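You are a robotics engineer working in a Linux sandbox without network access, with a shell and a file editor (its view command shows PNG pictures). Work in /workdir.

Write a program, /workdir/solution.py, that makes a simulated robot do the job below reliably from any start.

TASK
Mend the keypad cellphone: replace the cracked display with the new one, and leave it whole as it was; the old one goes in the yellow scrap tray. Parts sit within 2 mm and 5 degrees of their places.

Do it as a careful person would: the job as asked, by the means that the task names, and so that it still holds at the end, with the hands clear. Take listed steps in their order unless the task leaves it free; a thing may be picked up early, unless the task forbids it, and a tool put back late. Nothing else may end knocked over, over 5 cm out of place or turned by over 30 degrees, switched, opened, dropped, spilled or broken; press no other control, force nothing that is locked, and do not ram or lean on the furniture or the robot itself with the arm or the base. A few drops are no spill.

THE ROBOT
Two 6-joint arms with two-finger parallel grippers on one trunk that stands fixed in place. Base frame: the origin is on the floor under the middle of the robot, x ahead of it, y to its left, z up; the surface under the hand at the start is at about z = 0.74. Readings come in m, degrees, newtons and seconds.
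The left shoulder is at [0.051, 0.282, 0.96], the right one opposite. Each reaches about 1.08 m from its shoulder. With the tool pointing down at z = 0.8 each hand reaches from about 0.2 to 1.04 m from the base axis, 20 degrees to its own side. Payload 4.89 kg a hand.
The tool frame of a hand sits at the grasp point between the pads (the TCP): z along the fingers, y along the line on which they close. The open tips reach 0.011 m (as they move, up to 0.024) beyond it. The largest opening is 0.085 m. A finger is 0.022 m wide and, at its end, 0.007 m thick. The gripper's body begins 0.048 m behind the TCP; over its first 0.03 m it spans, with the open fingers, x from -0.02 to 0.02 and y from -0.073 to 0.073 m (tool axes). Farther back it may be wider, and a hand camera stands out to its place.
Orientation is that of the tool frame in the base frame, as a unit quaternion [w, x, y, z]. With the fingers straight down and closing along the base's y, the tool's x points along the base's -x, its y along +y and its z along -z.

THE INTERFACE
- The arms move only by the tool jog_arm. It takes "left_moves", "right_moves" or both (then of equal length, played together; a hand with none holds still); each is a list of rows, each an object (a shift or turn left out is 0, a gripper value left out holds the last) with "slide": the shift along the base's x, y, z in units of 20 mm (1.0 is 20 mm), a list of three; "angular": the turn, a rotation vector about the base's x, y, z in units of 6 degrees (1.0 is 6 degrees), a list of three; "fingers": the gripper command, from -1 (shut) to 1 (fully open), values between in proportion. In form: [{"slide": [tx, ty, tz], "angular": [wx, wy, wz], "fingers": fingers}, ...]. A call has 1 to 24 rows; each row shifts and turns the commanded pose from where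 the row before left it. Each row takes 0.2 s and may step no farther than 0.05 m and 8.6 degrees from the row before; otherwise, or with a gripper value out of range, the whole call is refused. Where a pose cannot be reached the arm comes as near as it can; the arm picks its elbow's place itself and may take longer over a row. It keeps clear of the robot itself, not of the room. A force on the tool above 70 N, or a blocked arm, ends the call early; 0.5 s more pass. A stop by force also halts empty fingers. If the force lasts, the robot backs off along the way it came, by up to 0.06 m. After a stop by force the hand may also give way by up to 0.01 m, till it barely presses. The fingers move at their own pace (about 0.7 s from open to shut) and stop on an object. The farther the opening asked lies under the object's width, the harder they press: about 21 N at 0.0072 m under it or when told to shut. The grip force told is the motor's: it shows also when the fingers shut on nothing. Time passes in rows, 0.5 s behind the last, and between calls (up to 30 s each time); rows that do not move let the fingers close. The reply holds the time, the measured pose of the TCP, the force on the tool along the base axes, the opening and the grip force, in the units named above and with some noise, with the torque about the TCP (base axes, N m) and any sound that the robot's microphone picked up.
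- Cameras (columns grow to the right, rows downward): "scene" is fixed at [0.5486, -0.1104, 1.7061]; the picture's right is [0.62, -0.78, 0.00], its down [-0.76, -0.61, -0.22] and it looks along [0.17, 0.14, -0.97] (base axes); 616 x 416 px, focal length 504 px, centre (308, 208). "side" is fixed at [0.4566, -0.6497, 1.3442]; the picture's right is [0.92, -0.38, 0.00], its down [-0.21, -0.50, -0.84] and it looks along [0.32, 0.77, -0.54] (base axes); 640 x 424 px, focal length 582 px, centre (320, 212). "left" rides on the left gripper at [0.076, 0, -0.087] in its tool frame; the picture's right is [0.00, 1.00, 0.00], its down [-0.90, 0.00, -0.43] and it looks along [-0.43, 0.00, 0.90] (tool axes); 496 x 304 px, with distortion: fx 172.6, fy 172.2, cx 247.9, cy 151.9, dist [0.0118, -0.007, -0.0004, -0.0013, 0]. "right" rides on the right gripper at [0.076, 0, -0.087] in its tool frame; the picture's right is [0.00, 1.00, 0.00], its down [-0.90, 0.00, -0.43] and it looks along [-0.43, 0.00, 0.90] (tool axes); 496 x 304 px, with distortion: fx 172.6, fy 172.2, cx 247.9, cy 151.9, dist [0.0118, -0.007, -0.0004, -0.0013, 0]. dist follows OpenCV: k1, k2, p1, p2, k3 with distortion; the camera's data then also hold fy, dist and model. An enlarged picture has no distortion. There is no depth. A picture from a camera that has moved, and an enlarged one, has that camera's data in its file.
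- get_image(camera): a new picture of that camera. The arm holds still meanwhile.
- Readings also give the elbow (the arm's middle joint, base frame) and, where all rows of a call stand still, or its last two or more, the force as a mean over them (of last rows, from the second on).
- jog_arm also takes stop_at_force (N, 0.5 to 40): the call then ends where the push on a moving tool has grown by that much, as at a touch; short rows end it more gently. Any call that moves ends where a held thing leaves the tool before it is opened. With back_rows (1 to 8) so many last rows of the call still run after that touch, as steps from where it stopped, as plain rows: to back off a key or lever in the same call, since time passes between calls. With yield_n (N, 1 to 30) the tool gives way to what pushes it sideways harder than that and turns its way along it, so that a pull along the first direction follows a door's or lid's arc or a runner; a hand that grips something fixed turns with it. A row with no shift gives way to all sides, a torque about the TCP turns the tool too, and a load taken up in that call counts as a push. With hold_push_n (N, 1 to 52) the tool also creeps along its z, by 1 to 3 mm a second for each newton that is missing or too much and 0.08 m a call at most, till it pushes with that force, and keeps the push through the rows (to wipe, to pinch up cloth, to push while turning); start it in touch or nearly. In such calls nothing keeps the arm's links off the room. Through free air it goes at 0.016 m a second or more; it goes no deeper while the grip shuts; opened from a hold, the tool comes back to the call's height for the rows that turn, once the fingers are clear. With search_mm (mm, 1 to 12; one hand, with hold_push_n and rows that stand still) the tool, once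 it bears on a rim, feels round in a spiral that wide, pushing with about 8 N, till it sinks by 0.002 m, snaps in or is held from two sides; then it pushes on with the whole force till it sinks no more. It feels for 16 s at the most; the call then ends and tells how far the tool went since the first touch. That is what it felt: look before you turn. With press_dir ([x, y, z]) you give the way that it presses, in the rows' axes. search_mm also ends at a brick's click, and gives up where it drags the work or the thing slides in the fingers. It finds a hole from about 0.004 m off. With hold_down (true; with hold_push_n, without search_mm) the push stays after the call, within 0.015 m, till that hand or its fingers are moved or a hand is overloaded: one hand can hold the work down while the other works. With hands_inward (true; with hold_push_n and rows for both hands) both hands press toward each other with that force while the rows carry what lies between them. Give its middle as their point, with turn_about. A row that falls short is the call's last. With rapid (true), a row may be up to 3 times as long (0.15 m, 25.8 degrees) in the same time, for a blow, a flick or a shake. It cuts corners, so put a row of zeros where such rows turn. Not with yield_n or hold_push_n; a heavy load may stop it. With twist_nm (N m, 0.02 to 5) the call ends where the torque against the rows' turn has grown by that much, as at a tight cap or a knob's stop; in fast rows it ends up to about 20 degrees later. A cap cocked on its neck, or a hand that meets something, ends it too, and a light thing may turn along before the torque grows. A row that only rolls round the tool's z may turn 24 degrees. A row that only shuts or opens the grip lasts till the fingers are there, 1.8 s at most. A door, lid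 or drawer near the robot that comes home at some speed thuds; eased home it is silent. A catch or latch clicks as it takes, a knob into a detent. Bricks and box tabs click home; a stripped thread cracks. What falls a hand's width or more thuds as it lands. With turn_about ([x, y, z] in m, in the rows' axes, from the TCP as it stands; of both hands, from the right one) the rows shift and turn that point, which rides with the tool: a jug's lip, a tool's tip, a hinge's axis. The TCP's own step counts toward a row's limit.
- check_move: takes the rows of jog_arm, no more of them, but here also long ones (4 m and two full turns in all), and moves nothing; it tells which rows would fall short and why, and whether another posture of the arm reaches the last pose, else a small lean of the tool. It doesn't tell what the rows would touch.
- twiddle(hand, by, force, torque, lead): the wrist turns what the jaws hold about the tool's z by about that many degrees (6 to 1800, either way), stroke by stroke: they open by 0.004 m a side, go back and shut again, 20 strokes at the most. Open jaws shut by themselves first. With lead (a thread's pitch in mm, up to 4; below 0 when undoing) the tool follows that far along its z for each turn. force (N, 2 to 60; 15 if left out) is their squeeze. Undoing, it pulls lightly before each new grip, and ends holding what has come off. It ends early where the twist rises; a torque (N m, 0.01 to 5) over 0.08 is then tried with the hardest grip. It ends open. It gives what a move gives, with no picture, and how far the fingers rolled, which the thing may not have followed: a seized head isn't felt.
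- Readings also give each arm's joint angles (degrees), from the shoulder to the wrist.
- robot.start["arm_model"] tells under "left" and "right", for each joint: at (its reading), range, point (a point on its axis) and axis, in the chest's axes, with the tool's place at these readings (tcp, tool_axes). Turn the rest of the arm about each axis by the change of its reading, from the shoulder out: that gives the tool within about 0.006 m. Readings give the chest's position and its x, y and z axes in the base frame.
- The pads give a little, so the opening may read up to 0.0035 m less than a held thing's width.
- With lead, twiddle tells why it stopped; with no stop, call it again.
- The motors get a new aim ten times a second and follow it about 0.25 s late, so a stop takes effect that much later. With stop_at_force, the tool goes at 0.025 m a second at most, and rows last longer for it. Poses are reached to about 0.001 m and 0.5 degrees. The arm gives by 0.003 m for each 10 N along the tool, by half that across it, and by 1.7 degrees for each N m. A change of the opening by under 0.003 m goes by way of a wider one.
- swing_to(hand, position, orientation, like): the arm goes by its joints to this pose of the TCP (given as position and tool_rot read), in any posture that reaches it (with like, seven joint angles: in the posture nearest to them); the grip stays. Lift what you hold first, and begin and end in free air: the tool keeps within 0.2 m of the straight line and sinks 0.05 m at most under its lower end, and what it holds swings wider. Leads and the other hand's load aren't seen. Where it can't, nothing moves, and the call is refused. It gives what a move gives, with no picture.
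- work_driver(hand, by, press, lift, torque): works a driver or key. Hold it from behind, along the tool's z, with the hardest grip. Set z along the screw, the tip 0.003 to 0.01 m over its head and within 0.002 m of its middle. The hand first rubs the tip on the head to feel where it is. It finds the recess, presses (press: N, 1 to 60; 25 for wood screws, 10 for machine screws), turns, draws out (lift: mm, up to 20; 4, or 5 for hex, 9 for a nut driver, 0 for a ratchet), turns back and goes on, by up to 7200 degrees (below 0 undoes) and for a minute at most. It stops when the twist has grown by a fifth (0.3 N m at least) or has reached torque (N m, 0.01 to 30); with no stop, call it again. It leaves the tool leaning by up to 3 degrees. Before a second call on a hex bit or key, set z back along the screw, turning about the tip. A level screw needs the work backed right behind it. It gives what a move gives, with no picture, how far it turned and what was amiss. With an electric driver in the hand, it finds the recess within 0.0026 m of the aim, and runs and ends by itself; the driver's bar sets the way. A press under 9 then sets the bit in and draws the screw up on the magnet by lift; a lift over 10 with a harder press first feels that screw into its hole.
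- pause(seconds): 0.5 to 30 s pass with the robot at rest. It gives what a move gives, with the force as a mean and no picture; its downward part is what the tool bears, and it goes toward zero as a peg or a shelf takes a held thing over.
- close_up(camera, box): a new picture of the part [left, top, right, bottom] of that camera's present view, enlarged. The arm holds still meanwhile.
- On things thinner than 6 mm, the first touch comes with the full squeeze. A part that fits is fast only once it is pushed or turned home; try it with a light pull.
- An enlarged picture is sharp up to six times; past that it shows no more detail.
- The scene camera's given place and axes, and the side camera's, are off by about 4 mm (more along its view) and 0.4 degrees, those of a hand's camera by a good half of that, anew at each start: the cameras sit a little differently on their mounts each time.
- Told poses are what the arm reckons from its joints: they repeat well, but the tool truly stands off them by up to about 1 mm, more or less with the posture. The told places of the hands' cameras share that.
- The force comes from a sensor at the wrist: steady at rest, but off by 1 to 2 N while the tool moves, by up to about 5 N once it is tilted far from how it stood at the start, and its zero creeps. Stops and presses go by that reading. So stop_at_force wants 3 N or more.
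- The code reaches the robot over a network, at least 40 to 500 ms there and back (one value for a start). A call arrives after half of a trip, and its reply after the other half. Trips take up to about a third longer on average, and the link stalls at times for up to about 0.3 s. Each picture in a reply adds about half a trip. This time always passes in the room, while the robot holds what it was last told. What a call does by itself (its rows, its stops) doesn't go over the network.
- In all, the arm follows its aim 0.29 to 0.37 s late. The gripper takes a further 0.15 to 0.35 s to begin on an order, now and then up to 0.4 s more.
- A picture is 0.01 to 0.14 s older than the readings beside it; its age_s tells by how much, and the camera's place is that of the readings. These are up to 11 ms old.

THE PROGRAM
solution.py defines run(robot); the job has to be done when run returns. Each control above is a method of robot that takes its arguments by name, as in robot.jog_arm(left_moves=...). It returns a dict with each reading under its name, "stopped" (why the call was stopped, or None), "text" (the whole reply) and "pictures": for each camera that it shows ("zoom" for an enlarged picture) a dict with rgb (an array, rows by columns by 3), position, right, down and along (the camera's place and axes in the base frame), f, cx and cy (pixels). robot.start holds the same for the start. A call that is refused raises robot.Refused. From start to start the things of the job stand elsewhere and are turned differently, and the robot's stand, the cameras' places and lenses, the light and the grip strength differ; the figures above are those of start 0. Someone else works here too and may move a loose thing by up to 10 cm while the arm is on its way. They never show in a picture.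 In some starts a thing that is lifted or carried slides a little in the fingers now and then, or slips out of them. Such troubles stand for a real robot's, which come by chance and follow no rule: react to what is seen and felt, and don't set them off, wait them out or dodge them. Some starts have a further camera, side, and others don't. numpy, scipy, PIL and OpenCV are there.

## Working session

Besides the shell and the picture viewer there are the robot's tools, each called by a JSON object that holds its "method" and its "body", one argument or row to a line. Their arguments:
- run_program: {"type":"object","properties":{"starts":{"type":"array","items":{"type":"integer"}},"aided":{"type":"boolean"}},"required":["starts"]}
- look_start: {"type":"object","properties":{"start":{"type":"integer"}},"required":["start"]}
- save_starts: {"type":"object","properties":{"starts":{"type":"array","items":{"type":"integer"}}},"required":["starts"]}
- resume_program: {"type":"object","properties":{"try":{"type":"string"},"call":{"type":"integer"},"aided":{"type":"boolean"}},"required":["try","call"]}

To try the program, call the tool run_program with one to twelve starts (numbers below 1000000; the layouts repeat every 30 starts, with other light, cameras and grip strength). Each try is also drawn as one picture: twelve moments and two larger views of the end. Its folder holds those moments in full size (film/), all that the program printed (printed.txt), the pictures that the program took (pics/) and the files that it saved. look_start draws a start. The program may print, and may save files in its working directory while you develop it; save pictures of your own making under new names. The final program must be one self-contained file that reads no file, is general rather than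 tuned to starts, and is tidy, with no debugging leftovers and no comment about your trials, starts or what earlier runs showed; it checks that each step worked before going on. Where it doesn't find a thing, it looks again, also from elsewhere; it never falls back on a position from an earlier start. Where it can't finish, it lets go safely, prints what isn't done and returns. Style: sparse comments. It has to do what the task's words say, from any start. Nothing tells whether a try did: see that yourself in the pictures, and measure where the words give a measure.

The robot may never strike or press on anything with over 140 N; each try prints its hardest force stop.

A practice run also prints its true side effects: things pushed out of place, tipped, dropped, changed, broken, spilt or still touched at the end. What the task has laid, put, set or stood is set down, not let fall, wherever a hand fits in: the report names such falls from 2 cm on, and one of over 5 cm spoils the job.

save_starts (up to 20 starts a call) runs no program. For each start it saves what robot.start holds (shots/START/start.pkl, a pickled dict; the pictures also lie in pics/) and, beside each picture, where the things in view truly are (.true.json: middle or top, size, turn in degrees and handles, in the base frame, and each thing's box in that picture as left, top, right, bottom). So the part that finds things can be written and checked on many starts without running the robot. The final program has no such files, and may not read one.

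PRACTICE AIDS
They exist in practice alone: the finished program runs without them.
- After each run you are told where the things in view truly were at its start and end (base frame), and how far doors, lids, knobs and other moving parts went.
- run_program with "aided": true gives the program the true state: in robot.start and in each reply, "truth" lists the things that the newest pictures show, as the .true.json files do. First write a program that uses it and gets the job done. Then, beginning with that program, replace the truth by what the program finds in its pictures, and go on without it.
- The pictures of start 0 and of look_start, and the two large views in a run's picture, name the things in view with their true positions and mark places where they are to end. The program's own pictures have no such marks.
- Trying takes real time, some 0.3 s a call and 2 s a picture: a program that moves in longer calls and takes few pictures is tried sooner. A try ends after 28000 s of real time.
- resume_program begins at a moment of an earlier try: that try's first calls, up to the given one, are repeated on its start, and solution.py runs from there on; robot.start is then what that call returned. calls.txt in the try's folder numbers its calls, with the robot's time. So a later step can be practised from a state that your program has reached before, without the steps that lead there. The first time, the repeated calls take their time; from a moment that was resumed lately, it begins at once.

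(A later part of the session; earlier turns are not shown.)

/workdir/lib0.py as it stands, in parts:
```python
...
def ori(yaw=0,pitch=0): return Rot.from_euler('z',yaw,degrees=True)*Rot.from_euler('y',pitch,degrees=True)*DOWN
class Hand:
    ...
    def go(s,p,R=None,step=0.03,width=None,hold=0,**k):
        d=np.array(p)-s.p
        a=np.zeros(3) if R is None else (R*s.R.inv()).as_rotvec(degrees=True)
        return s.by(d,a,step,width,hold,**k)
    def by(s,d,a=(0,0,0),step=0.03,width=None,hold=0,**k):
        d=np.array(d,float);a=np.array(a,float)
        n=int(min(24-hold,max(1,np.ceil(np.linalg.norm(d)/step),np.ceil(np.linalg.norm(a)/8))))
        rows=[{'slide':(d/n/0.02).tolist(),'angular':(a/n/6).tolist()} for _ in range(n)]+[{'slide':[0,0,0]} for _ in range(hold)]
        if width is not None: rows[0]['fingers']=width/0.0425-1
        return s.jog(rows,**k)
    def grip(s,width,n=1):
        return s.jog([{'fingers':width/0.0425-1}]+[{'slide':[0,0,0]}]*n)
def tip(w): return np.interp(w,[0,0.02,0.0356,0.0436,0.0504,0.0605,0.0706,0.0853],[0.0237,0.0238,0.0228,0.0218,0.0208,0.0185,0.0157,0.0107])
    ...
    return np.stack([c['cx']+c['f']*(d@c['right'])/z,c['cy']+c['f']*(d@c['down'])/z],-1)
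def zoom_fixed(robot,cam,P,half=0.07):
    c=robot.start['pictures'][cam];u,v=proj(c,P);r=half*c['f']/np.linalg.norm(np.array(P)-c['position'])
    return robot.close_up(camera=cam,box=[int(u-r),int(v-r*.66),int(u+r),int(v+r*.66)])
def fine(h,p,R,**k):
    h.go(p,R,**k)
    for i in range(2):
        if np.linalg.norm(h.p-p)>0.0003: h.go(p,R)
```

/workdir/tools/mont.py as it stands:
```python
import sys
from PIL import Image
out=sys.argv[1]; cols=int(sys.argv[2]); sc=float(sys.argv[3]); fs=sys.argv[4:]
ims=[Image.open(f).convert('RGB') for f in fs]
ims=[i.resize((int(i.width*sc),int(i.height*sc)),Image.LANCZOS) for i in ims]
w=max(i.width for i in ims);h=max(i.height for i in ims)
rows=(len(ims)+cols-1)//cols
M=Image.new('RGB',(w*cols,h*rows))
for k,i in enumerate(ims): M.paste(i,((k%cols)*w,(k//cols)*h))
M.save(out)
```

View /workdir/pics/m1.png

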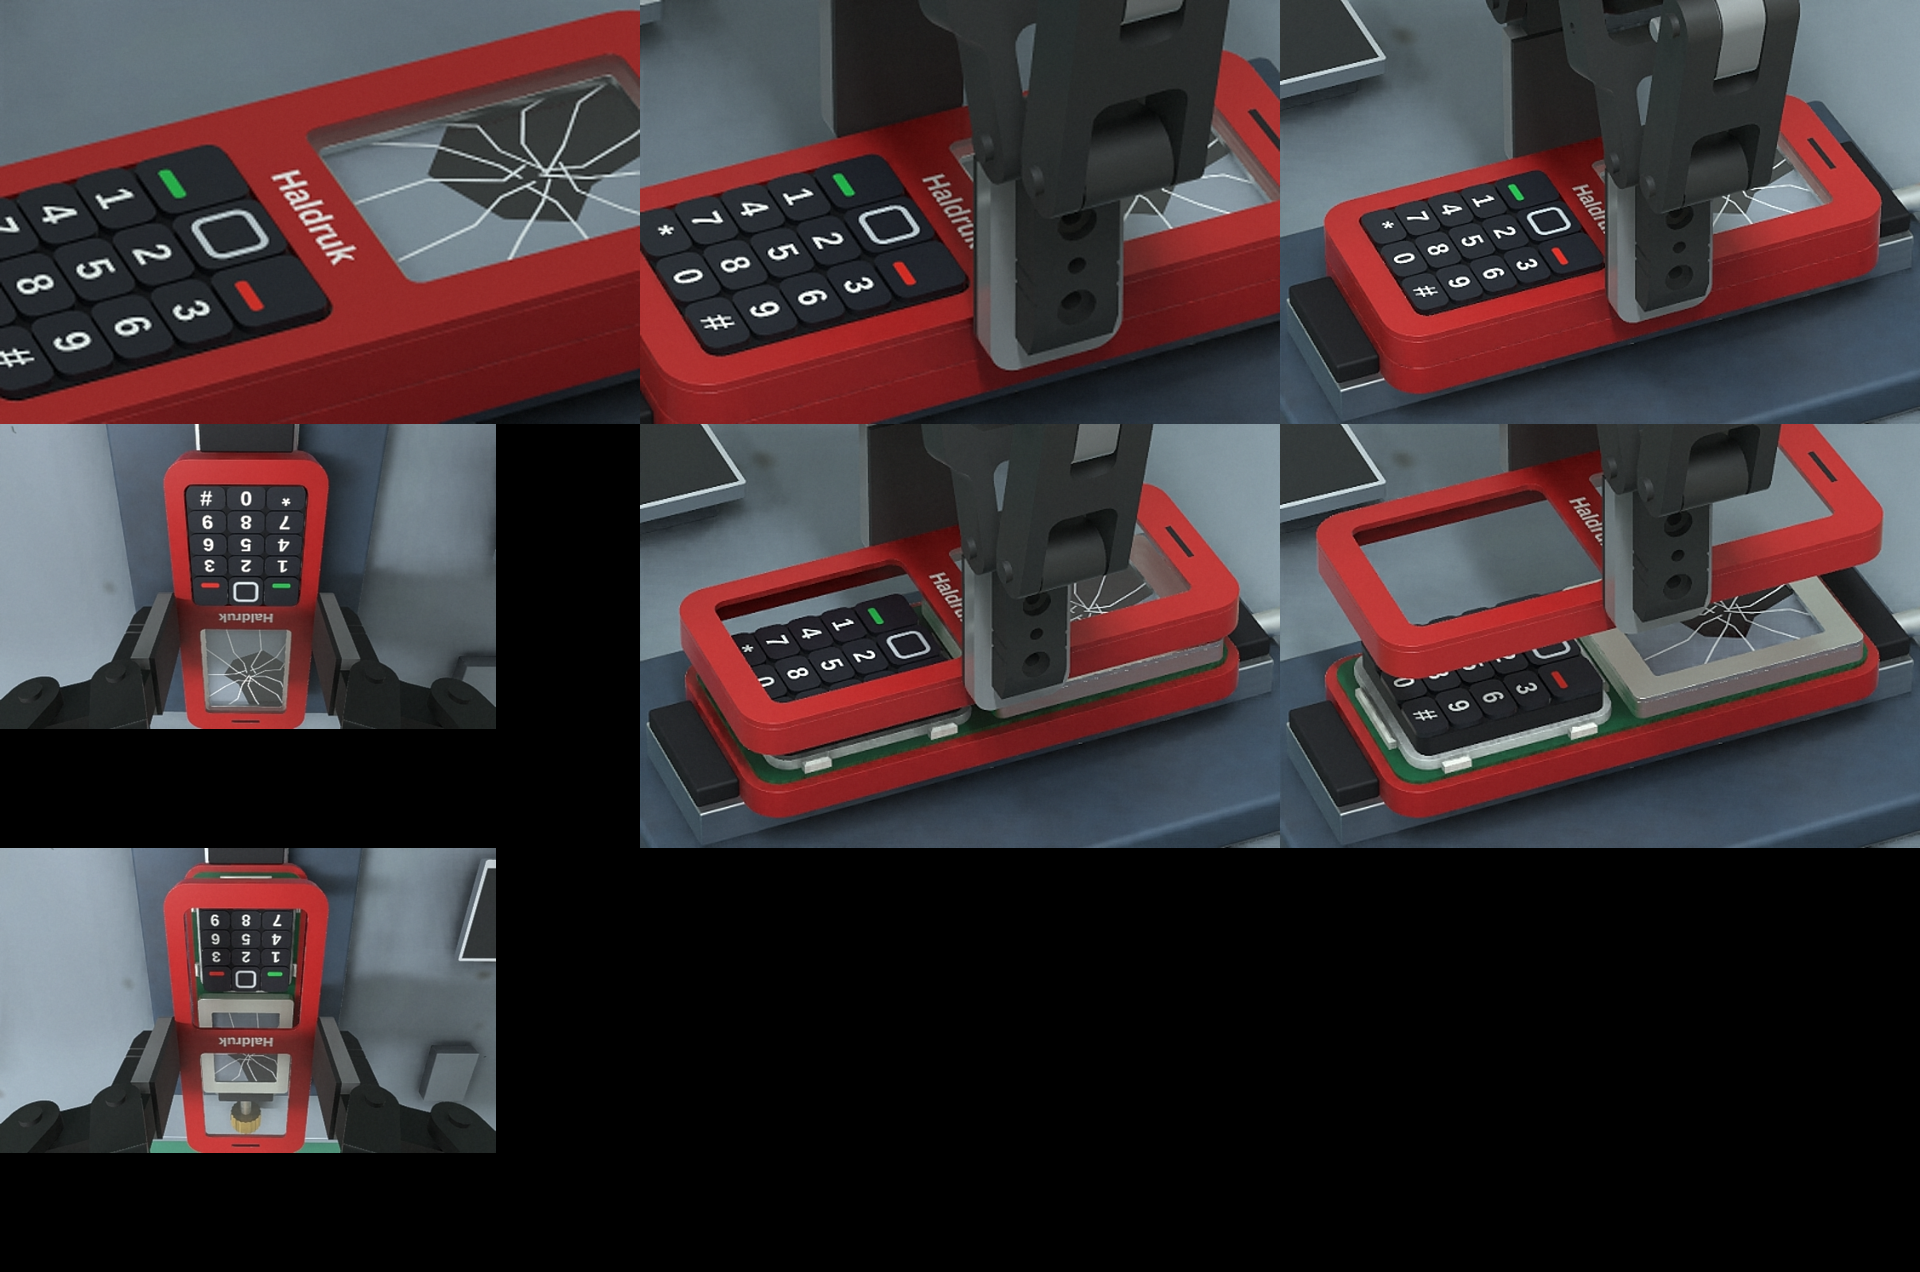

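```bash
cd /workdir && cat >> lib0.py <<'E'
def truth(r,*names):
    for t in r.get('truth',[]):
        if any(n in t['name'] for n in names): print('   TRUE',{k:v for k,v in t.items() if k!='box'})
E
cat lib0.py > solution.py; cat >> solution.py <<'E'
def run(robot):
    h=Hand(robot,'left')
    h.by([0,-0.105,0])
    h.by([0,0,-0.05],step=0.01)
    h.by([0,0,-0.012],step=0.001,stop_at_force=3)
    h.grip(0.058)
    h.go([0.755,-0.08,0.83],ori())
    P=np.array([0.781,0.025,0.777])
    r=zoom_fixed(robot,'side',P,0.045);truth(r,'fascia')
    h.go([0.80,0.025,0.82],ori())
    robot.close_up(camera='left',box=[168,100,328,198])
    h.go([0.781,0.025,0.82],ori(),width=0.05)
    fine(h,[0.781,0.025,0.7755+tip(0.043)],ori(),step=0.005)
    zoom_fixed(robot,'side',P,0.045)
    h.grip(0.033)
    zoom_fixed(robot,'side',P,0.045)
    robot.close_up(camera='left',box=[178,130,318,216])
    for i in range(4):
        h.by([0,0,0.001],hold=2)
    h.by([0,0,0.02],step=0.003,hold=2)
    r=zoom_fixed(robot,'side',P+[0,0,0.01],0.05);truth(r,'fascia','brack','cracked')
    robot.close_up(camera='left',box=[178,130,318,216])
    h.by([0,0.1,0],hold=2)
    r=zoom_fixed(robot,'side',P,0.045);
    r=zoom_fixed(robot,'scene',P,0.05);
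    r=zoom_fixed(robot,'side',P+[0,0.1,0.024],0.045);
E
```

```text
(no output)
```

{"method": "resume_program", "body": {
  "try": "005_start0",
  "call": 22,
  "aided": true
}}

```text
start 0: the program crashed; ended at 37 s after 5 calls; force stops 0; side effects: none; picture: runs/006_start0/film.png
truly, at the start (base frame, m): keypad middle [0.727, 0.025, 0.778], turned -90.0 degrees; new display middle [0.72, 0.145, 0.756], turned -90.0 degrees; display bracket middle [0.781, 0.025, 0.777], turned -90.0 degrees; phone fascia middle [0.755, 0.025, 0.777], turned -90.0 degrees; cracked display middle [0.781, 0.025, 0.776], turned -90.0 degrees; scrap top [0.755, -0.178, 0.75], turned -90.0 degrees; yellow screen cloth middle [0.734, 0.471, 0.76], its own corners [[0.772, 0.464, 0.741], [0.722, 0.553, 0.741], [0.692, 0.41, 0.745], [0.742, 0.353, 0.742]], 22% lying open; pink polishing cloth middle [0.74, -0.394, 0.758], its own corners [[0.743, -0.475, 0.741], [0.679, -0.381, 0.741], [0.708, -0.283, 0.752], [0.785, -0.447, 0.741]], 38% lying open; clamped keypad phone middle [0.763, 0.025, 0.761], turned -90.0 degrees; yellow scrap tray middle [0.755, -0.178, 0.757], turned -90.0 degrees; grey repair mat middle [0.765, 0.025, 0.747], turned -90.0 degrees
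truly, at the end (base frame, m): keypad middle [0.726, 0.025, 0.778], turned -90.0 degrees; new display middle [0.72, 0.145, 0.756], turned -90.0 degrees; display bracket middle [0.781, 0.025, 0.777], turned -90.0 degrees; phone fascia middle [0.755, -0.08, 0.75], turned -90.0 degrees; cracked display middle [0.781, 0.025, 0.776], turned -90.0 degrees; scrap top [0.755, -0.178, 0.75], turned -90.0 degrees; yellow scrap tray middle [0.755, -0.178, 0.757], turned -90.0 degrees; clamped keypad phone middle [0.762, 0.025, 0.761], turned -90.0 degrees; grey repair mat middle [0.765, 0.025, 0.747], turned -90.0 degrees; display change leaflet middle [1.029, -0.034, 0.873], turned -94.0 degrees; pink polishing cloth middle [0.74, -0.394, 0.758], its own corners [[0.743, -0.475, 0.741], [0.679, -0.381, 0.741], [0.708, -0.283, 0.752], [0.785, -0.447, 0.741]], 38% lying open; purple lens cloth middle [0.943, -0.46, 0.754], its own corners [[0.969, -0.426, 0.741], [0.93, -0.346, 0.741], [0.805, -0.45, 0.757], [0.923, -0.511, 0.741]], 44% lying open
 t 29.0 p [ 0.7547 -0.08    0.8267] r [-0.34 -0.34  0.  ] f [-0.2  0.3 -0.3] tq [-0.04, -0.01, 0.0] w 0.05 19.2 None []
 t 30.8 p [ 0.7547 -0.08    0.7775] r [-0.34 -0.34  0.  ] f [ 0.2 -0.4  0.1] tq [0.05, 0.02, 0.0] w 0.05 19.0 None []
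 t 33.6 p [ 0.7546 -0.0798  0.7695] r [-0.34 -0.34  0.  ] f [-0.7  0.   0.8] tq [0.01, -0.07, 0.01] w 0.05 19.1 stopped in row 10 (left hand): the force on the tool changed by as much as was asked; the commanded pose now lies on the row's line, as far along as the tool got []
 t 35.4 p [ 0.7546 -0.0798  0.7695] r [-0.34 -0.34  0.  ] f [-0.1  0.   0.3] tq [0.0, -0.01, 0.01] w 0.0583 0.2 None []
 t 36.7 p [ 0.7548 -0.0798  0.83  ] r [0. 0. 0.] f [ 0.2 -0.3 -0.5] tq [0.04, 0.02, -0.01] w 0.0583 0.0 None []
Traceback (most recent call last):
  File "solution.py", line 57, in run
    r=zoom_fixed(robot,'side',P,0.045);truth(r,'fascia')
  File "solution.py", line 40, in zoom_fixed
    c=robot.start['pictures'][cam];u,v=proj(c,P);r=half*c['f']/np.linalg.norm(np.array(P)-c['position'])
      ~~~~~~~~~~~~~~~~~~~~~~~^^^^^
KeyError: 'side'
```

```bash
cd /workdir && python3 - <<'E'
for f in ['lib0.py','solution.py']:
    s=open(f).read()
    s=s.replace("def zoom_fixed(robot,cam,P,half=0.07):\n    c=robot.start['pictures'][cam];","CAMS={}\ndef zoom_fixed(robot,cam,P,half=0.07):\n    if cam not in CAMS: CAMS[cam]=robot.start['pictures'].get(cam) or robot.get_image(camera=cam)['pictures'][cam]\n    c=CAMS[cam];")
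    open(f,'w').write(s)
E
```

```text
(no output)
```

{"method": "resume_program", "body": {
  "try": "005_start0",
  "call": 22,
  "aided": true
}}

```text
start 0: the program ran to its end; ended at 59 s after 29 calls; force stops 0; side effects: kp bracket is still touched; picture: runs/007_start0/film.png
truly, at the start (base frame, m): keypad middle [0.727, 0.025, 0.778], turned -90.0 degrees; new display middle [0.72, 0.145, 0.756], turned -90.0 degrees; display bracket middle [0.781, 0.025, 0.777], turned -90.0 degrees; phone fascia middle [0.755, 0.025, 0.777], turned -90.0 degrees; cracked display middle [0.781, 0.025, 0.776], turned -90.0 degrees; scrap top [0.755, -0.178, 0.75], turned -90.0 degrees; yellow screen cloth middle [0.734, 0.471, 0.76], its own corners [[0.772, 0.464, 0.741], [0.722, 0.553, 0.741], [0.692, 0.41, 0.745], [0.742, 0.353, 0.742]], 22% lying open; pink polishing cloth middle [0.74, -0.394, 0.758], its own corners [[0.743, -0.475, 0.741], [0.679, -0.381, 0.741], [0.708, -0.283, 0.752], [0.785, -0.447, 0.741]], 38% lying open; clamped keypad phone middle [0.763, 0.025, 0.761], turned -90.0 degrees; yellow scrap tray middle [0.755, -0.178, 0.757], turned -90.0 degrees; grey repair mat middle [0.765, 0.025, 0.747], turned -90.0 degrees
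truly, at the end (base frame, m): keypad middle [0.726, 0.025, 0.778], turned -90.0 degrees; new display middle [0.72, 0.145, 0.756], turned -90.0 degrees; display bracket middle [0.781, 0.125, 0.801], turned -90.0 degrees; phone fascia middle [0.755, -0.08, 0.75], turned -90.0 degrees; cracked display middle [0.781, 0.025, 0.776], turned -90.0 degrees; scrap top [0.755, -0.178, 0.75], turned -90.0 degrees; clamped keypad phone middle [0.762, 0.025, 0.761], turned -90.0 degrees; grey repair mat middle [0.765, 0.025, 0.747], turned -90.0 degrees; display change leaflet middle [1.029, -0.034, 0.873], turned -94.0 degrees; yellow scrap tray middle [0.755, -0.178, 0.757], turned -90.0 degrees; yellow screen cloth middle [0.734, 0.471, 0.76], its own corners [[0.772, 0.464, 0.741], [0.722, 0.553, 0.741], [0.692, 0.41, 0.745], [0.742, 0.353, 0.742]], 22% lying open; orange dusting cloth middle [0.979, 0.464, 0.757], its own corners [[0.951, 0.391, 0.752], [0.906, 0.455, 0.741], [0.943, 0.589, 0.744], [1.098, 0.478, 0.741]], 37% lying open; pink polishing cloth middle [0.74, -0.394, 0.758], its own corners [[0.743, -0.475, 0.741], [0.679, -0.381, 0.741], [0.708, -0.283, 0.752], [0.785, -0.447, 0.741]], 38% lying open
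5] r [-0.34 -0.34  0.  ] f [0.2 0.2 0.3] tq [-0.03, 0.02, 0.02] w 0.05 19.1 stopped in row 11 (left hand): the force on the tool changed by as much as was asked; the commanded pose now lies on the row's line, as far along as the tool got []
 t 35.4 p [ 0.7546 -0.0798  0.7695] r [-0.34 -0.34  0.  ] f [0.2 0.  0.2] tq [-0.01, 0.03, 0.02] w 0.0583 0.2 None []
 t 36.7 p [ 0.7547 -0.0798  0.8299] r [ 0.    0.11 -0.11] f [ 0.1 -0.4 -0.3] tq [0.04, -0.02, -0.01] w 0.0583 0.0 None []
   TRUE {'name': 'phone fascia', 'centre': [0.755, -0.08, 0.75], 'size': [0.05, 0.116, 0.009], 'yaw': -90.0, 'tilt': 0, 'foot_top_z': [0.746, 0.755]}
 t 38.9 p [0.7995 0.0245 0.8205] r [-0.11  0.11 -0.11] f [ 0.1 -0.4 -0.2] tq [0.06, 0.01, -0.01] w 0.0583 0.0 None []
 t 40.8 p [0.7811 0.0255 0.8197] r [ 0.34 -0.34 -0.11] f [ 0.2 -0.1 -0.2] tq [0.01, 0.04, 0.01] w 0.0504 0.0 None []
 t 42.5 p [0.7811 0.0244 0.7972] r [0.   0.11 0.46] f [0.3 0.2 0.3] tq [-0.03, 0.03, 0.02] w 0.0504 0.0 None []
 t 43.5 p [0.7813 0.0259 0.7974] r [ 0.    0.11 -0.11] f [-0.2 -0.5  0.3] tq [0.05, -0.05, 0.0] w 0.0504 0.1 None []
 t 44.5 p [0.7811 0.0244 0.7975] r [ 0.    0.11 -0.11] f [-0.1  0.1  0.2] tq [-0.02, -0.02, 0.0] w 0.0504 0.0 None []
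 t 46.3 p [0.7811 0.0245 0.7974] r [ 0.    0.11 -0.11] f [ 0.  -0.2 -0.1] tq [0.02, 0.0, -0.01] w 0.0428 18.7 None []
 t 48.3 p [0.7811 0.0245 0.7982] r [ 0.    0.11 -0.11] f [0.  0.  0.1] tq [0.01, -0.02, 0.0] w 0.0428 17.8 None []
 t 49.6 p [0.7813 0.0246 0.7995] r [ 0.    0.11 -0.11] f [-0.1 -0.3 -0.2] tq [0.04, -0.04, 0.0] w 0.0428 18.5 None []
 t 51.0 p [0.7813 0.0243 0.8001] r [ 0.    0.11 -0.11] f [-0.1 -0.1 -0.4] tq [0.02, -0.03, -0.02] w 0.0428 17.5 None []
 t 52.4 p [0.7811 0.0244 0.8013] r [ 0.    0.11 -0.11] f [-0.1 -0.2  0. ] tq [0.04, -0.01, 0.0] w 0.0428 18.1 None []
 t 55.0 p [0.7813 0.0245 0.8216] r [ 0.    0.11 -0.11] f [-0.3 -0.1 -0.4] tq [0.01, -0.06, -0.01] w 0.0428 18.2 None []
   TRUE {'name': 'display bracket', 'centre': [0.781, 0.025, 0.801], 'size': [0.043, 0.055, 0.005], 'yaw': -90.0, 'tilt': 0, 'foot_top_z': [0.798, 0.804]}
   TRUE {'name': 'phone fascia', 'centre': [0.755, -0.08, 0.75], 'size': [0.05, 0.116, 0.009], 'yaw': -90.0, 'tilt': 0, 'foot_top_z': [0.746, 0.755]}
   TRUE {'name': 'cracked display', 'centre': [0.781, 0.025, 0.776], 'size': [0.035, 0.047, 0.004], 'yaw': -90.0, 'tilt': 0, 'foot_top_z': [0.774, 0.778]}
 t 57.5 p [0.7808 0.1243 0.8214] r [ 0.    0.11 -0.11] f [ 0.2 -0.1 -0.1] tq [0.04, 0.0, -0.01] w 0.0428 17.6 None []
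```

```bash
cd /workdir && ls runs/007_start0/pics/; python3 tools/mont.py pics/m1.png 3 1.0 runs/007_start0/pics/*zoom.png
```

```text
036_side.json
036_side.png
037_zoom.json
037_zoom.png
039_zoom.json
039_zoom.png
045_zoom.json
045_zoom.png
047_zoom.json
047_zoom.png
048_zoom.json
048_zoom.png
056_zoom.json
056_zoom.png
057_zoom.json
057_zoom.png
059_zoom.json
059_zoom.png
060_scene.json
060_scene.png
061_zoom.json
061_zoom.png
062_zoom.json
062_zoom.png
```

View /workdir/pics/m1.png

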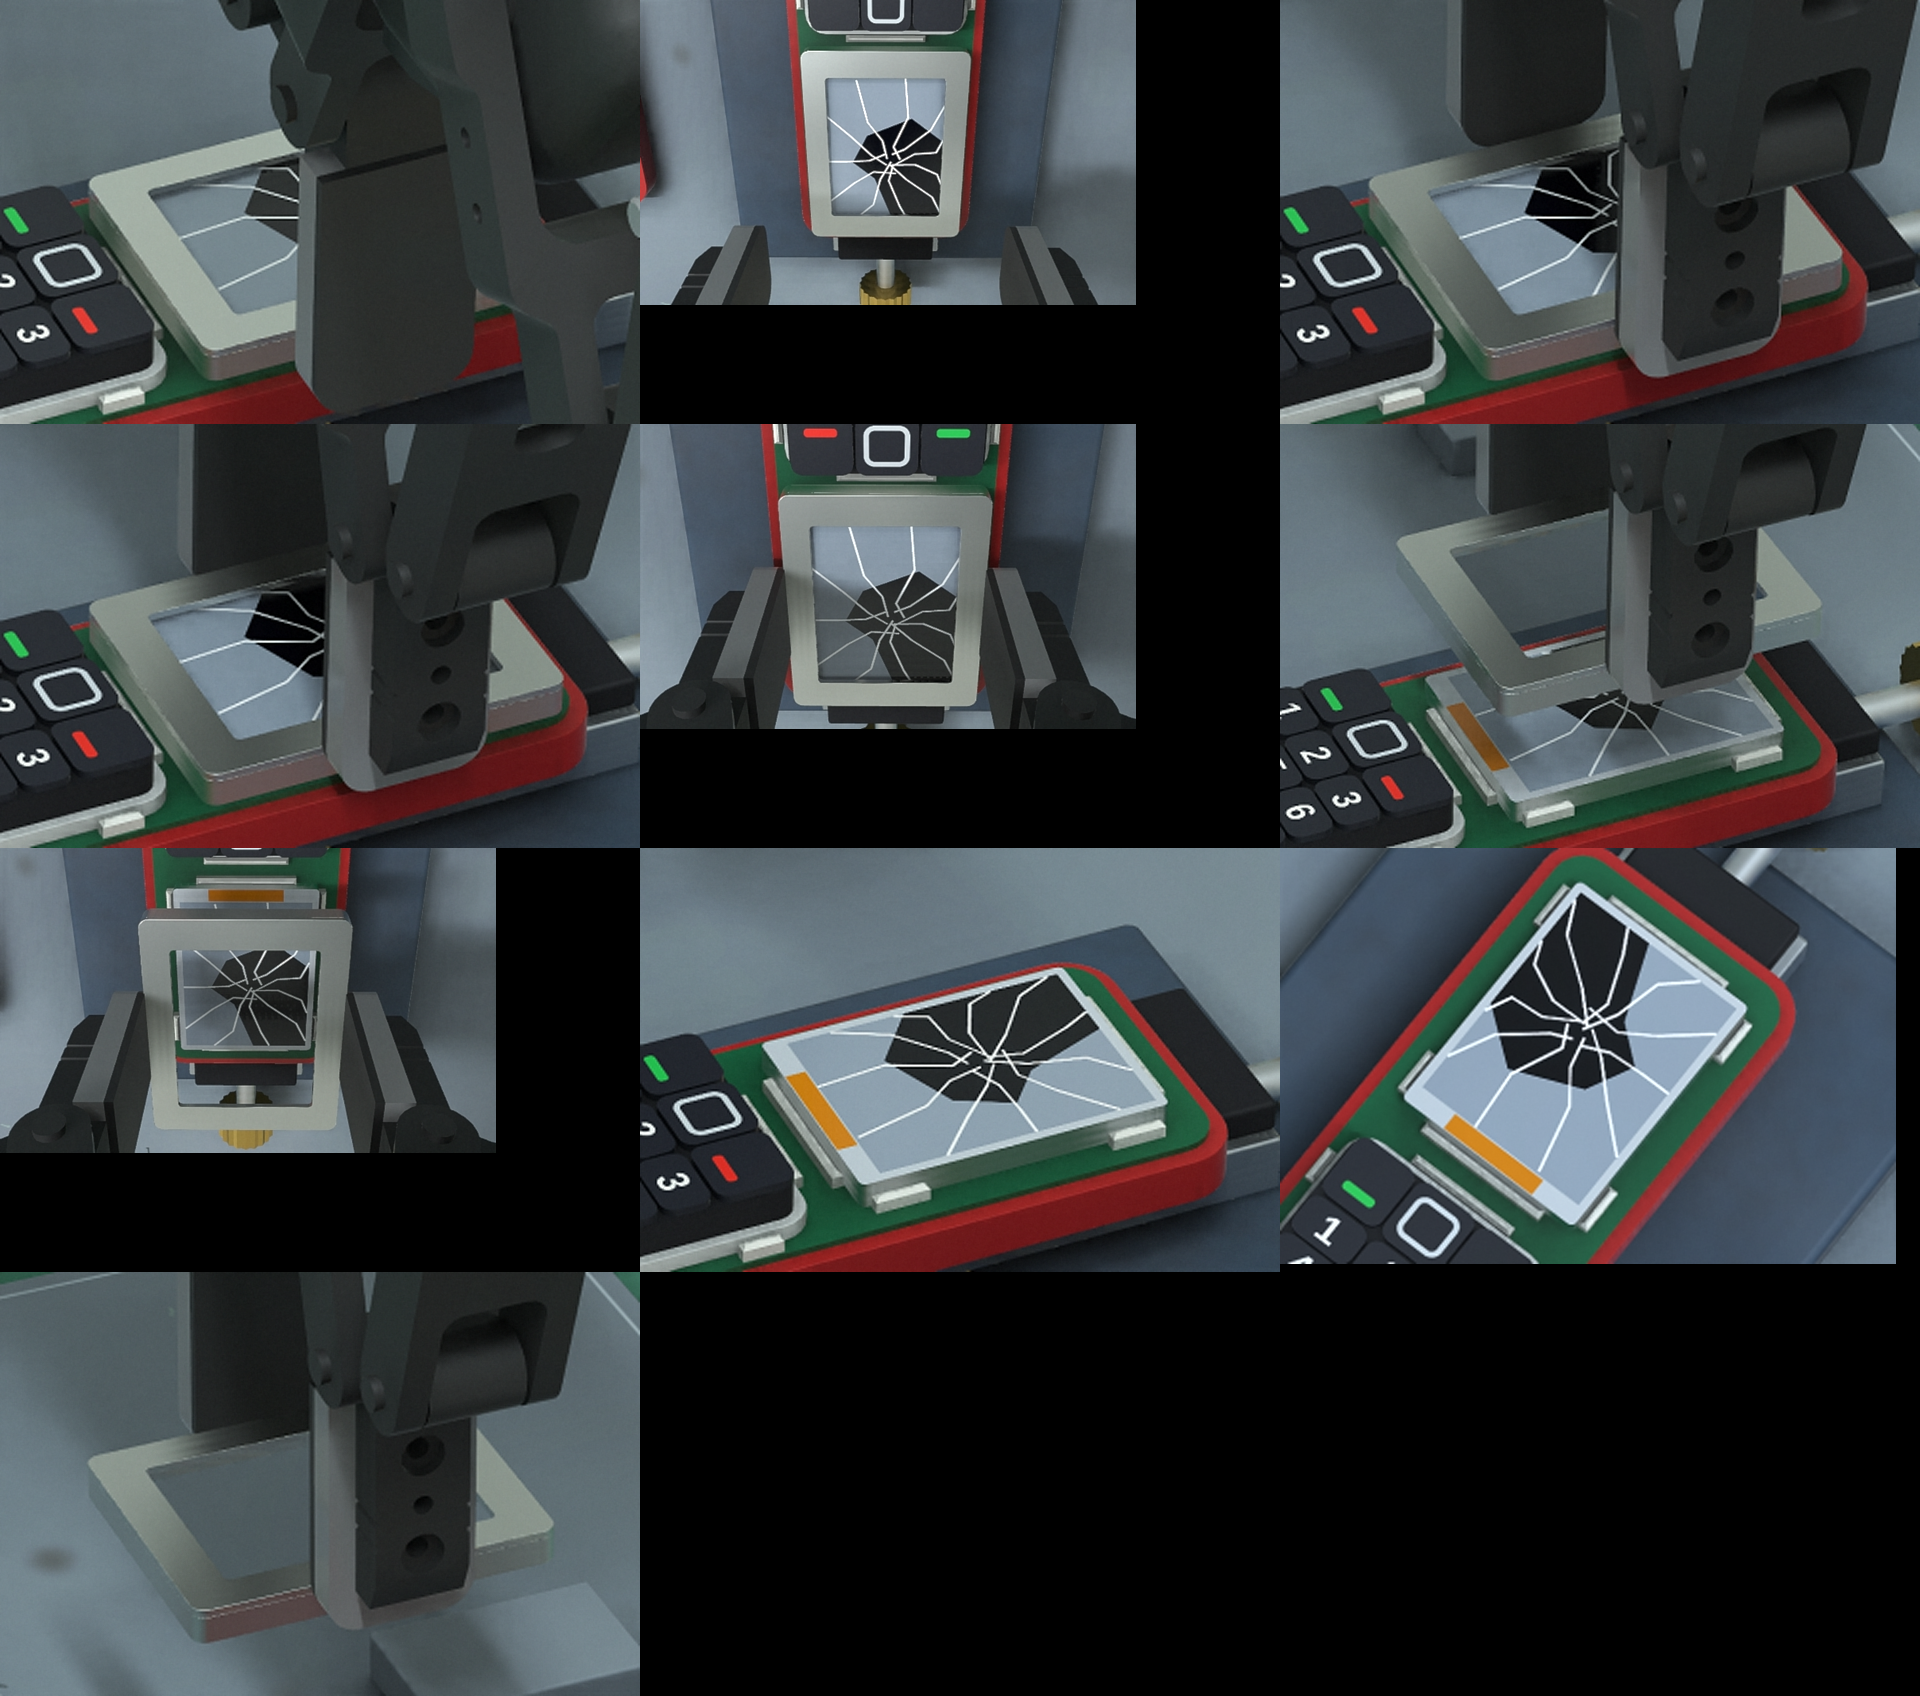

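```bash
cd /workdir && cat >> lib0.py <<'E'
class Hand2(Hand):
    def __init__(s,robot,side):
        super().__init__(robot,side);s.cp=s.p;s.cR=s.R
    def say(s,tag=''):
        extra=[l for l in s.last['text'].split('\n') if not l.startswith(('left_','right_','chest','clock','left joints','right joints','stopped'))]
        print(tag,'t',s.last['clock'],'p',s.p,'e',((s.p-s.cp)*1000).round(1),'r',(s.R*s.cR.inv()).as_rotvec(degrees=True).round(2),'f',s.f,'tq',s.last[s.side+'_ft_torque'],'w',s.w,s.last[s.side+'_finger_force'],(s.last['stopped'] or '')[:60],extra)
    def jog(s,rows,**k):
        s.last=s.r.jog_arm(**{s.side+'_moves':rows},**k)
        d=sum(np.array(r.get('slide',[0,0,0]),float) for r in rows)*0.02
        for r in rows: s.cR=Rot.from_rotvec(np.array(r.get('angular',[0,0,0]))*6,degrees=True)*s.cR
        if s.last['stopped'] and np.linalg.norm(d)>0:
            u=d/np.linalg.norm(d);s.cp=s.cp+u*((s.p-s.cp)@u)
        else: s.cp=s.cp+d
        s.say();return s.last
    def go(s,p,R=None,step=0.03,width=None,hold=0,**k):
        d=np.array(p)-s.cp
        a=np.zeros(3) if R is None else (R*s.cR.inv()).as_rotvec(degrees=True)
        return s.by(d,a,step,width,hold,**k)
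    def z(s,z,**k): return s.by([0,0,z-s.cp[2]],**k)
E
cat lib0.py > solution.py; cat >> solution.py <<'E'
def run(robot):
    h=Hand2(robot,'left')
    def pick(name,x,y,ztip,w):
        print('PICK',name)
        h.go([x,y,0.82],ori(),width=w+0.008)
        h.z(ztip+tip(w),step=0.005,hold=2)
        h.grip(w-0.01)
        h.by([0,0,0.006],step=0.001)
        h.z(0.82,step=0.01)
    def put(name,x,y,ztip,w,press=0):
        print('PUT',name)
        h.go([x,y,0.82],ori())
        h.z(ztip+tip(w)+0.008,step=0.01,hold=2)
        h.by([0,0,-0.012],step=0.0007,stop_at_force=3)
        for i in range(press):
            h.by([0,0,-0.001],hold=2)
        h.grip(w+0.008)
        h.z(0.82,step=0.01)
        r=robot.close_up(camera='left',box=[128,90,368,237]);truth(r,name,'clamped')
        if press: zoom_fixed(robot,'side',[x,y,0.777],0.045 if w<0.045 else 0.07)
    pick('fascia',0.755,0.025,0.7755,0.05)
    put('fascia',0.755,-0.08,0.7485,0.05)
    pick('bracket',0.781,0.025,0.7755,0.043)
    put('bracket',0.81,0.22,0.7475,0.043)
    pick('cracked',0.781,0.025,0.775,0.035)
    put('cracked',0.755,-0.178,0.751,0.035)
    h.go([0.80,0.025,0.82])
    robot.close_up(camera='left',box=[168,100,328,198])
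    pick('new',0.72,0.145,0.755,0.035)
    zoom_fixed(robot,'side',[0.781,0.025,0.777],0.045)
    put('new',0.781,0.025,0.775,0.035,2)
    pick('bracket',0.81,0.22,0.7475,0.043)
    put('bracket',0.781,0.025,0.7755,0.043,2)
    pick('fascia',0.755,-0.08,0.7485,0.05)
    put('fascia',0.755,0.025,0.7755,0.05,5)
    h.z(0.9)
E
```

```text
(no output)
```

{"method": "run_program", "body": {
  "starts": [0],
  "aided": true
}}

```text
start 0: the program ran to its end; ended at 144 s after 82 calls; force stops 0; side effects: none; picture: runs/008_start0/film.png
truly, at the start (base frame, m): keypad middle [0.727, 0.025, 0.778], turned -90.0 degrees; new display middle [0.72, 0.145, 0.756], turned -90.0 degrees; display bracket middle [0.781, 0.025, 0.777], turned -90.0 degrees; phone fascia middle [0.755, 0.025, 0.777], turned -90.0 degrees; cracked display middle [0.781, 0.025, 0.776], turned -90.0 degrees; scrap top [0.755, -0.178, 0.75], turned -90.0 degrees; yellow screen cloth middle [0.734, 0.471, 0.76], its own corners [[0.772, 0.464, 0.741], [0.722, 0.553, 0.741], [0.692, 0.41, 0.745], [0.742, 0.353, 0.742]], 22% lying open; pink polishing cloth middle [0.74, -0.394, 0.758], its own corners [[0.743, -0.475, 0.741], [0.679, -0.381, 0.741], [0.708, -0.283, 0.752], [0.785, -0.447, 0.741]], 38% lying open; clamped keypad phone middle [0.763, 0.025, 0.761], turned -90.0 degrees; yellow scrap tray middle [0.755, -0.178, 0.757], turned -90.0 degrees; grey repair mat middle [0.765, 0.025, 0.747], turned -90.0 degrees
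truly, at the end (base frame, m): keypad middle [0.727, 0.025, 0.778], turned -90.0 degrees; new display middle [0.781, 0.025, 0.776], turned -90.0 degrees; display bracket middle [0.781, 0.025, 0.777], turned -90.0 degrees; phone fascia middle [0.755, 0.025, 0.777], turned -90.0 degrees; cracked display middle [0.755, -0.178, 0.752], turned -90.0 degrees; scrap top [0.755, -0.178, 0.75], turned -90.0 degrees; clamped keypad phone middle [0.763, 0.025, 0.761], turned -90.0 degrees; grey repair mat middle [0.765, 0.025, 0.747], turned -90.0 degrees; yellow scrap tray middle [0.755, -0.178, 0.757], turned -90.0 degrees; display change leaflet middle [1.029, -0.034, 0.873], turned -94.0 degrees; pink polishing cloth middle [0.74, -0.394, 0.758], its own corners [[0.743, -0.475, 0.741], [0.679, -0.381, 0.741], [0.708, -0.283, 0.752], [0.785, -0.447, 0.741]], 38% lying open
.0, 'tilt': 0, 'foot_top_z': [0.746, 0.776]}
PICK fascia
 t 116.8 p [ 0.7551 -0.0801  0.8202] e [ 0.1 -0.1  0.2] r [0.11 0.   0.  ] f [-0.1  0.4  0. ] tq [-0.04, 0.0, 0.01] w 0.0583 0.1  []
 t 120.1 p [ 0.7552 -0.0801  0.7696] e [ 0.2 -0.1  0.2] r [0. 0. 0.] f [-0.3 -0.3  0.1] tq [0.04, -0.06, -0.01] w 0.0583 0.1  []
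 t 121.7 p [ 0.7552 -0.0801  0.7696] e [ 0.2 -0.1  0.2] r [0. 0. 0.] f [-0.5 -0.5  0.3] tq [0.08, -0.07, 0.01] w 0.05 19.0  []
 t 123.7 p [ 0.7552 -0.0801  0.7753] e [ 0.2 -0.1 -0.1] r [0. 0. 0.] f [ 0.  -0.3 -0.9] tq [0.02, 0.0, -0.02] w 0.05 19.1  []
 t 125.5 p [ 0.7552 -0.0801  0.8202] e [ 0.2 -0.1  0.2] r [0. 0. 0.] f [ 0.1  0.  -0.6] tq [-0.01, 0.0, -0.01] w 0.05 19.3  []
PUT fascia
 t 127.0 p [0.7548 0.0247 0.8197] e [-0.2 -0.3 -0.3] r [-0.11  0.    0.  ] f [-0.1 -0.4 -0.3] tq [0.07, -0.04, 0.0] w 0.05 19.4  []
 t 128.6 p [0.7552 0.0243 0.8045] e [ 0.2 -0.7  0.1] r [0. 0. 0.] f [ 0.1 -0.2  0.3] tq [0.02, 0.0, 0.01] w 0.05 19.7  []
 t 132.1 p [0.755  0.0246 0.7963] e [ 0.  -0.4  0. ] r [0.11 0.   0.  ] f [ 0.3 -0.1 -1.4] tq [0.02, -0.06, 0.02] w 0.05 19.3 stopped in row 14 (left hand): the force on the tool changed ['heard: snap']
 t 133.5 p [0.755  0.0246 0.7963] e [ 0.  -0.4  1. ] r [0.11 0.   0.  ] f [-0.1 -0.2  0. ] tq [0.08, -0.03, 0.01] w 0.05 19.0  []
 t 134.9 p [0.755  0.0246 0.7963] e [ 0.  -0.4  2. ] r [0.11 0.   0.  ] f [-0.5 -0.2  2.7] tq [0.07, -0.07, 0.02] w 0.05 19.1  []
 t 136.2 p [0.755  0.0246 0.7963] e [ 0.  -0.4  3. ] r [0.11 0.   0.  ] f [-0.6  0.2  4.6] tq [0.06, 0.01, 0.02] w 0.05 19.3  []
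 t 137.6 p [0.755  0.0246 0.7963] e [ 0.  -0.4  4. ] r [0.11 0.   0.  ] f [-1.2  0.3  6.5] tq [0.09, 0.02, 0.02] w 0.05 18.9  []
 t 139.0 p [0.755  0.0246 0.7963] e [ 0.  -0.4  5. ] r [0.11 0.   0.  ] f [-2.   0.8  8.2] tq [0.06, 0.0, 0.03] w 0.05 19.6  []
 t 141.0 p [0.755  0.0246 0.7963] e [ 0.  -0.4  5. ] r [0.11 0.   0.  ] f [ 0.1 -0.1  0. ] tq [0.01, 0.01, 0.0] w 0.0583 0.0  []
 t 142.4 p [0.755  0.0245 0.8211] e [ 0.  -0.5  1.1] r [0. 0. 0.] f [ 0.4 -0.3 -0.1] tq [0.05, 0.05, -0.01] w 0.0583 0.0  []
   TRUE {'name': 'phone fascia', 'centre': [0.755, 0.025, 0.777], 'size': [0.05, 0.116, 0.009], 'yaw': -90.0, 'tilt': 0, 'foot_top_z': [0.773, 0.782]}
   TRUE {'name': 'clamped keypad phone', 'centre': [0.763, 0.025, 0.761], 'size': [0.1, 0.171, 0.03], 'yaw': -90.0, 'tilt': 0, 'foot_top_z': [0.746, 0.776]}
 t 144.3 p [0.7555 0.0248 0.9009] e [ 0.5 -0.2  0.9] r [0. 0. 0.] f [-0.3  0.  -0.2] tq [0.0, -0.06, -0.02] w 0.0583 0.0  []
```

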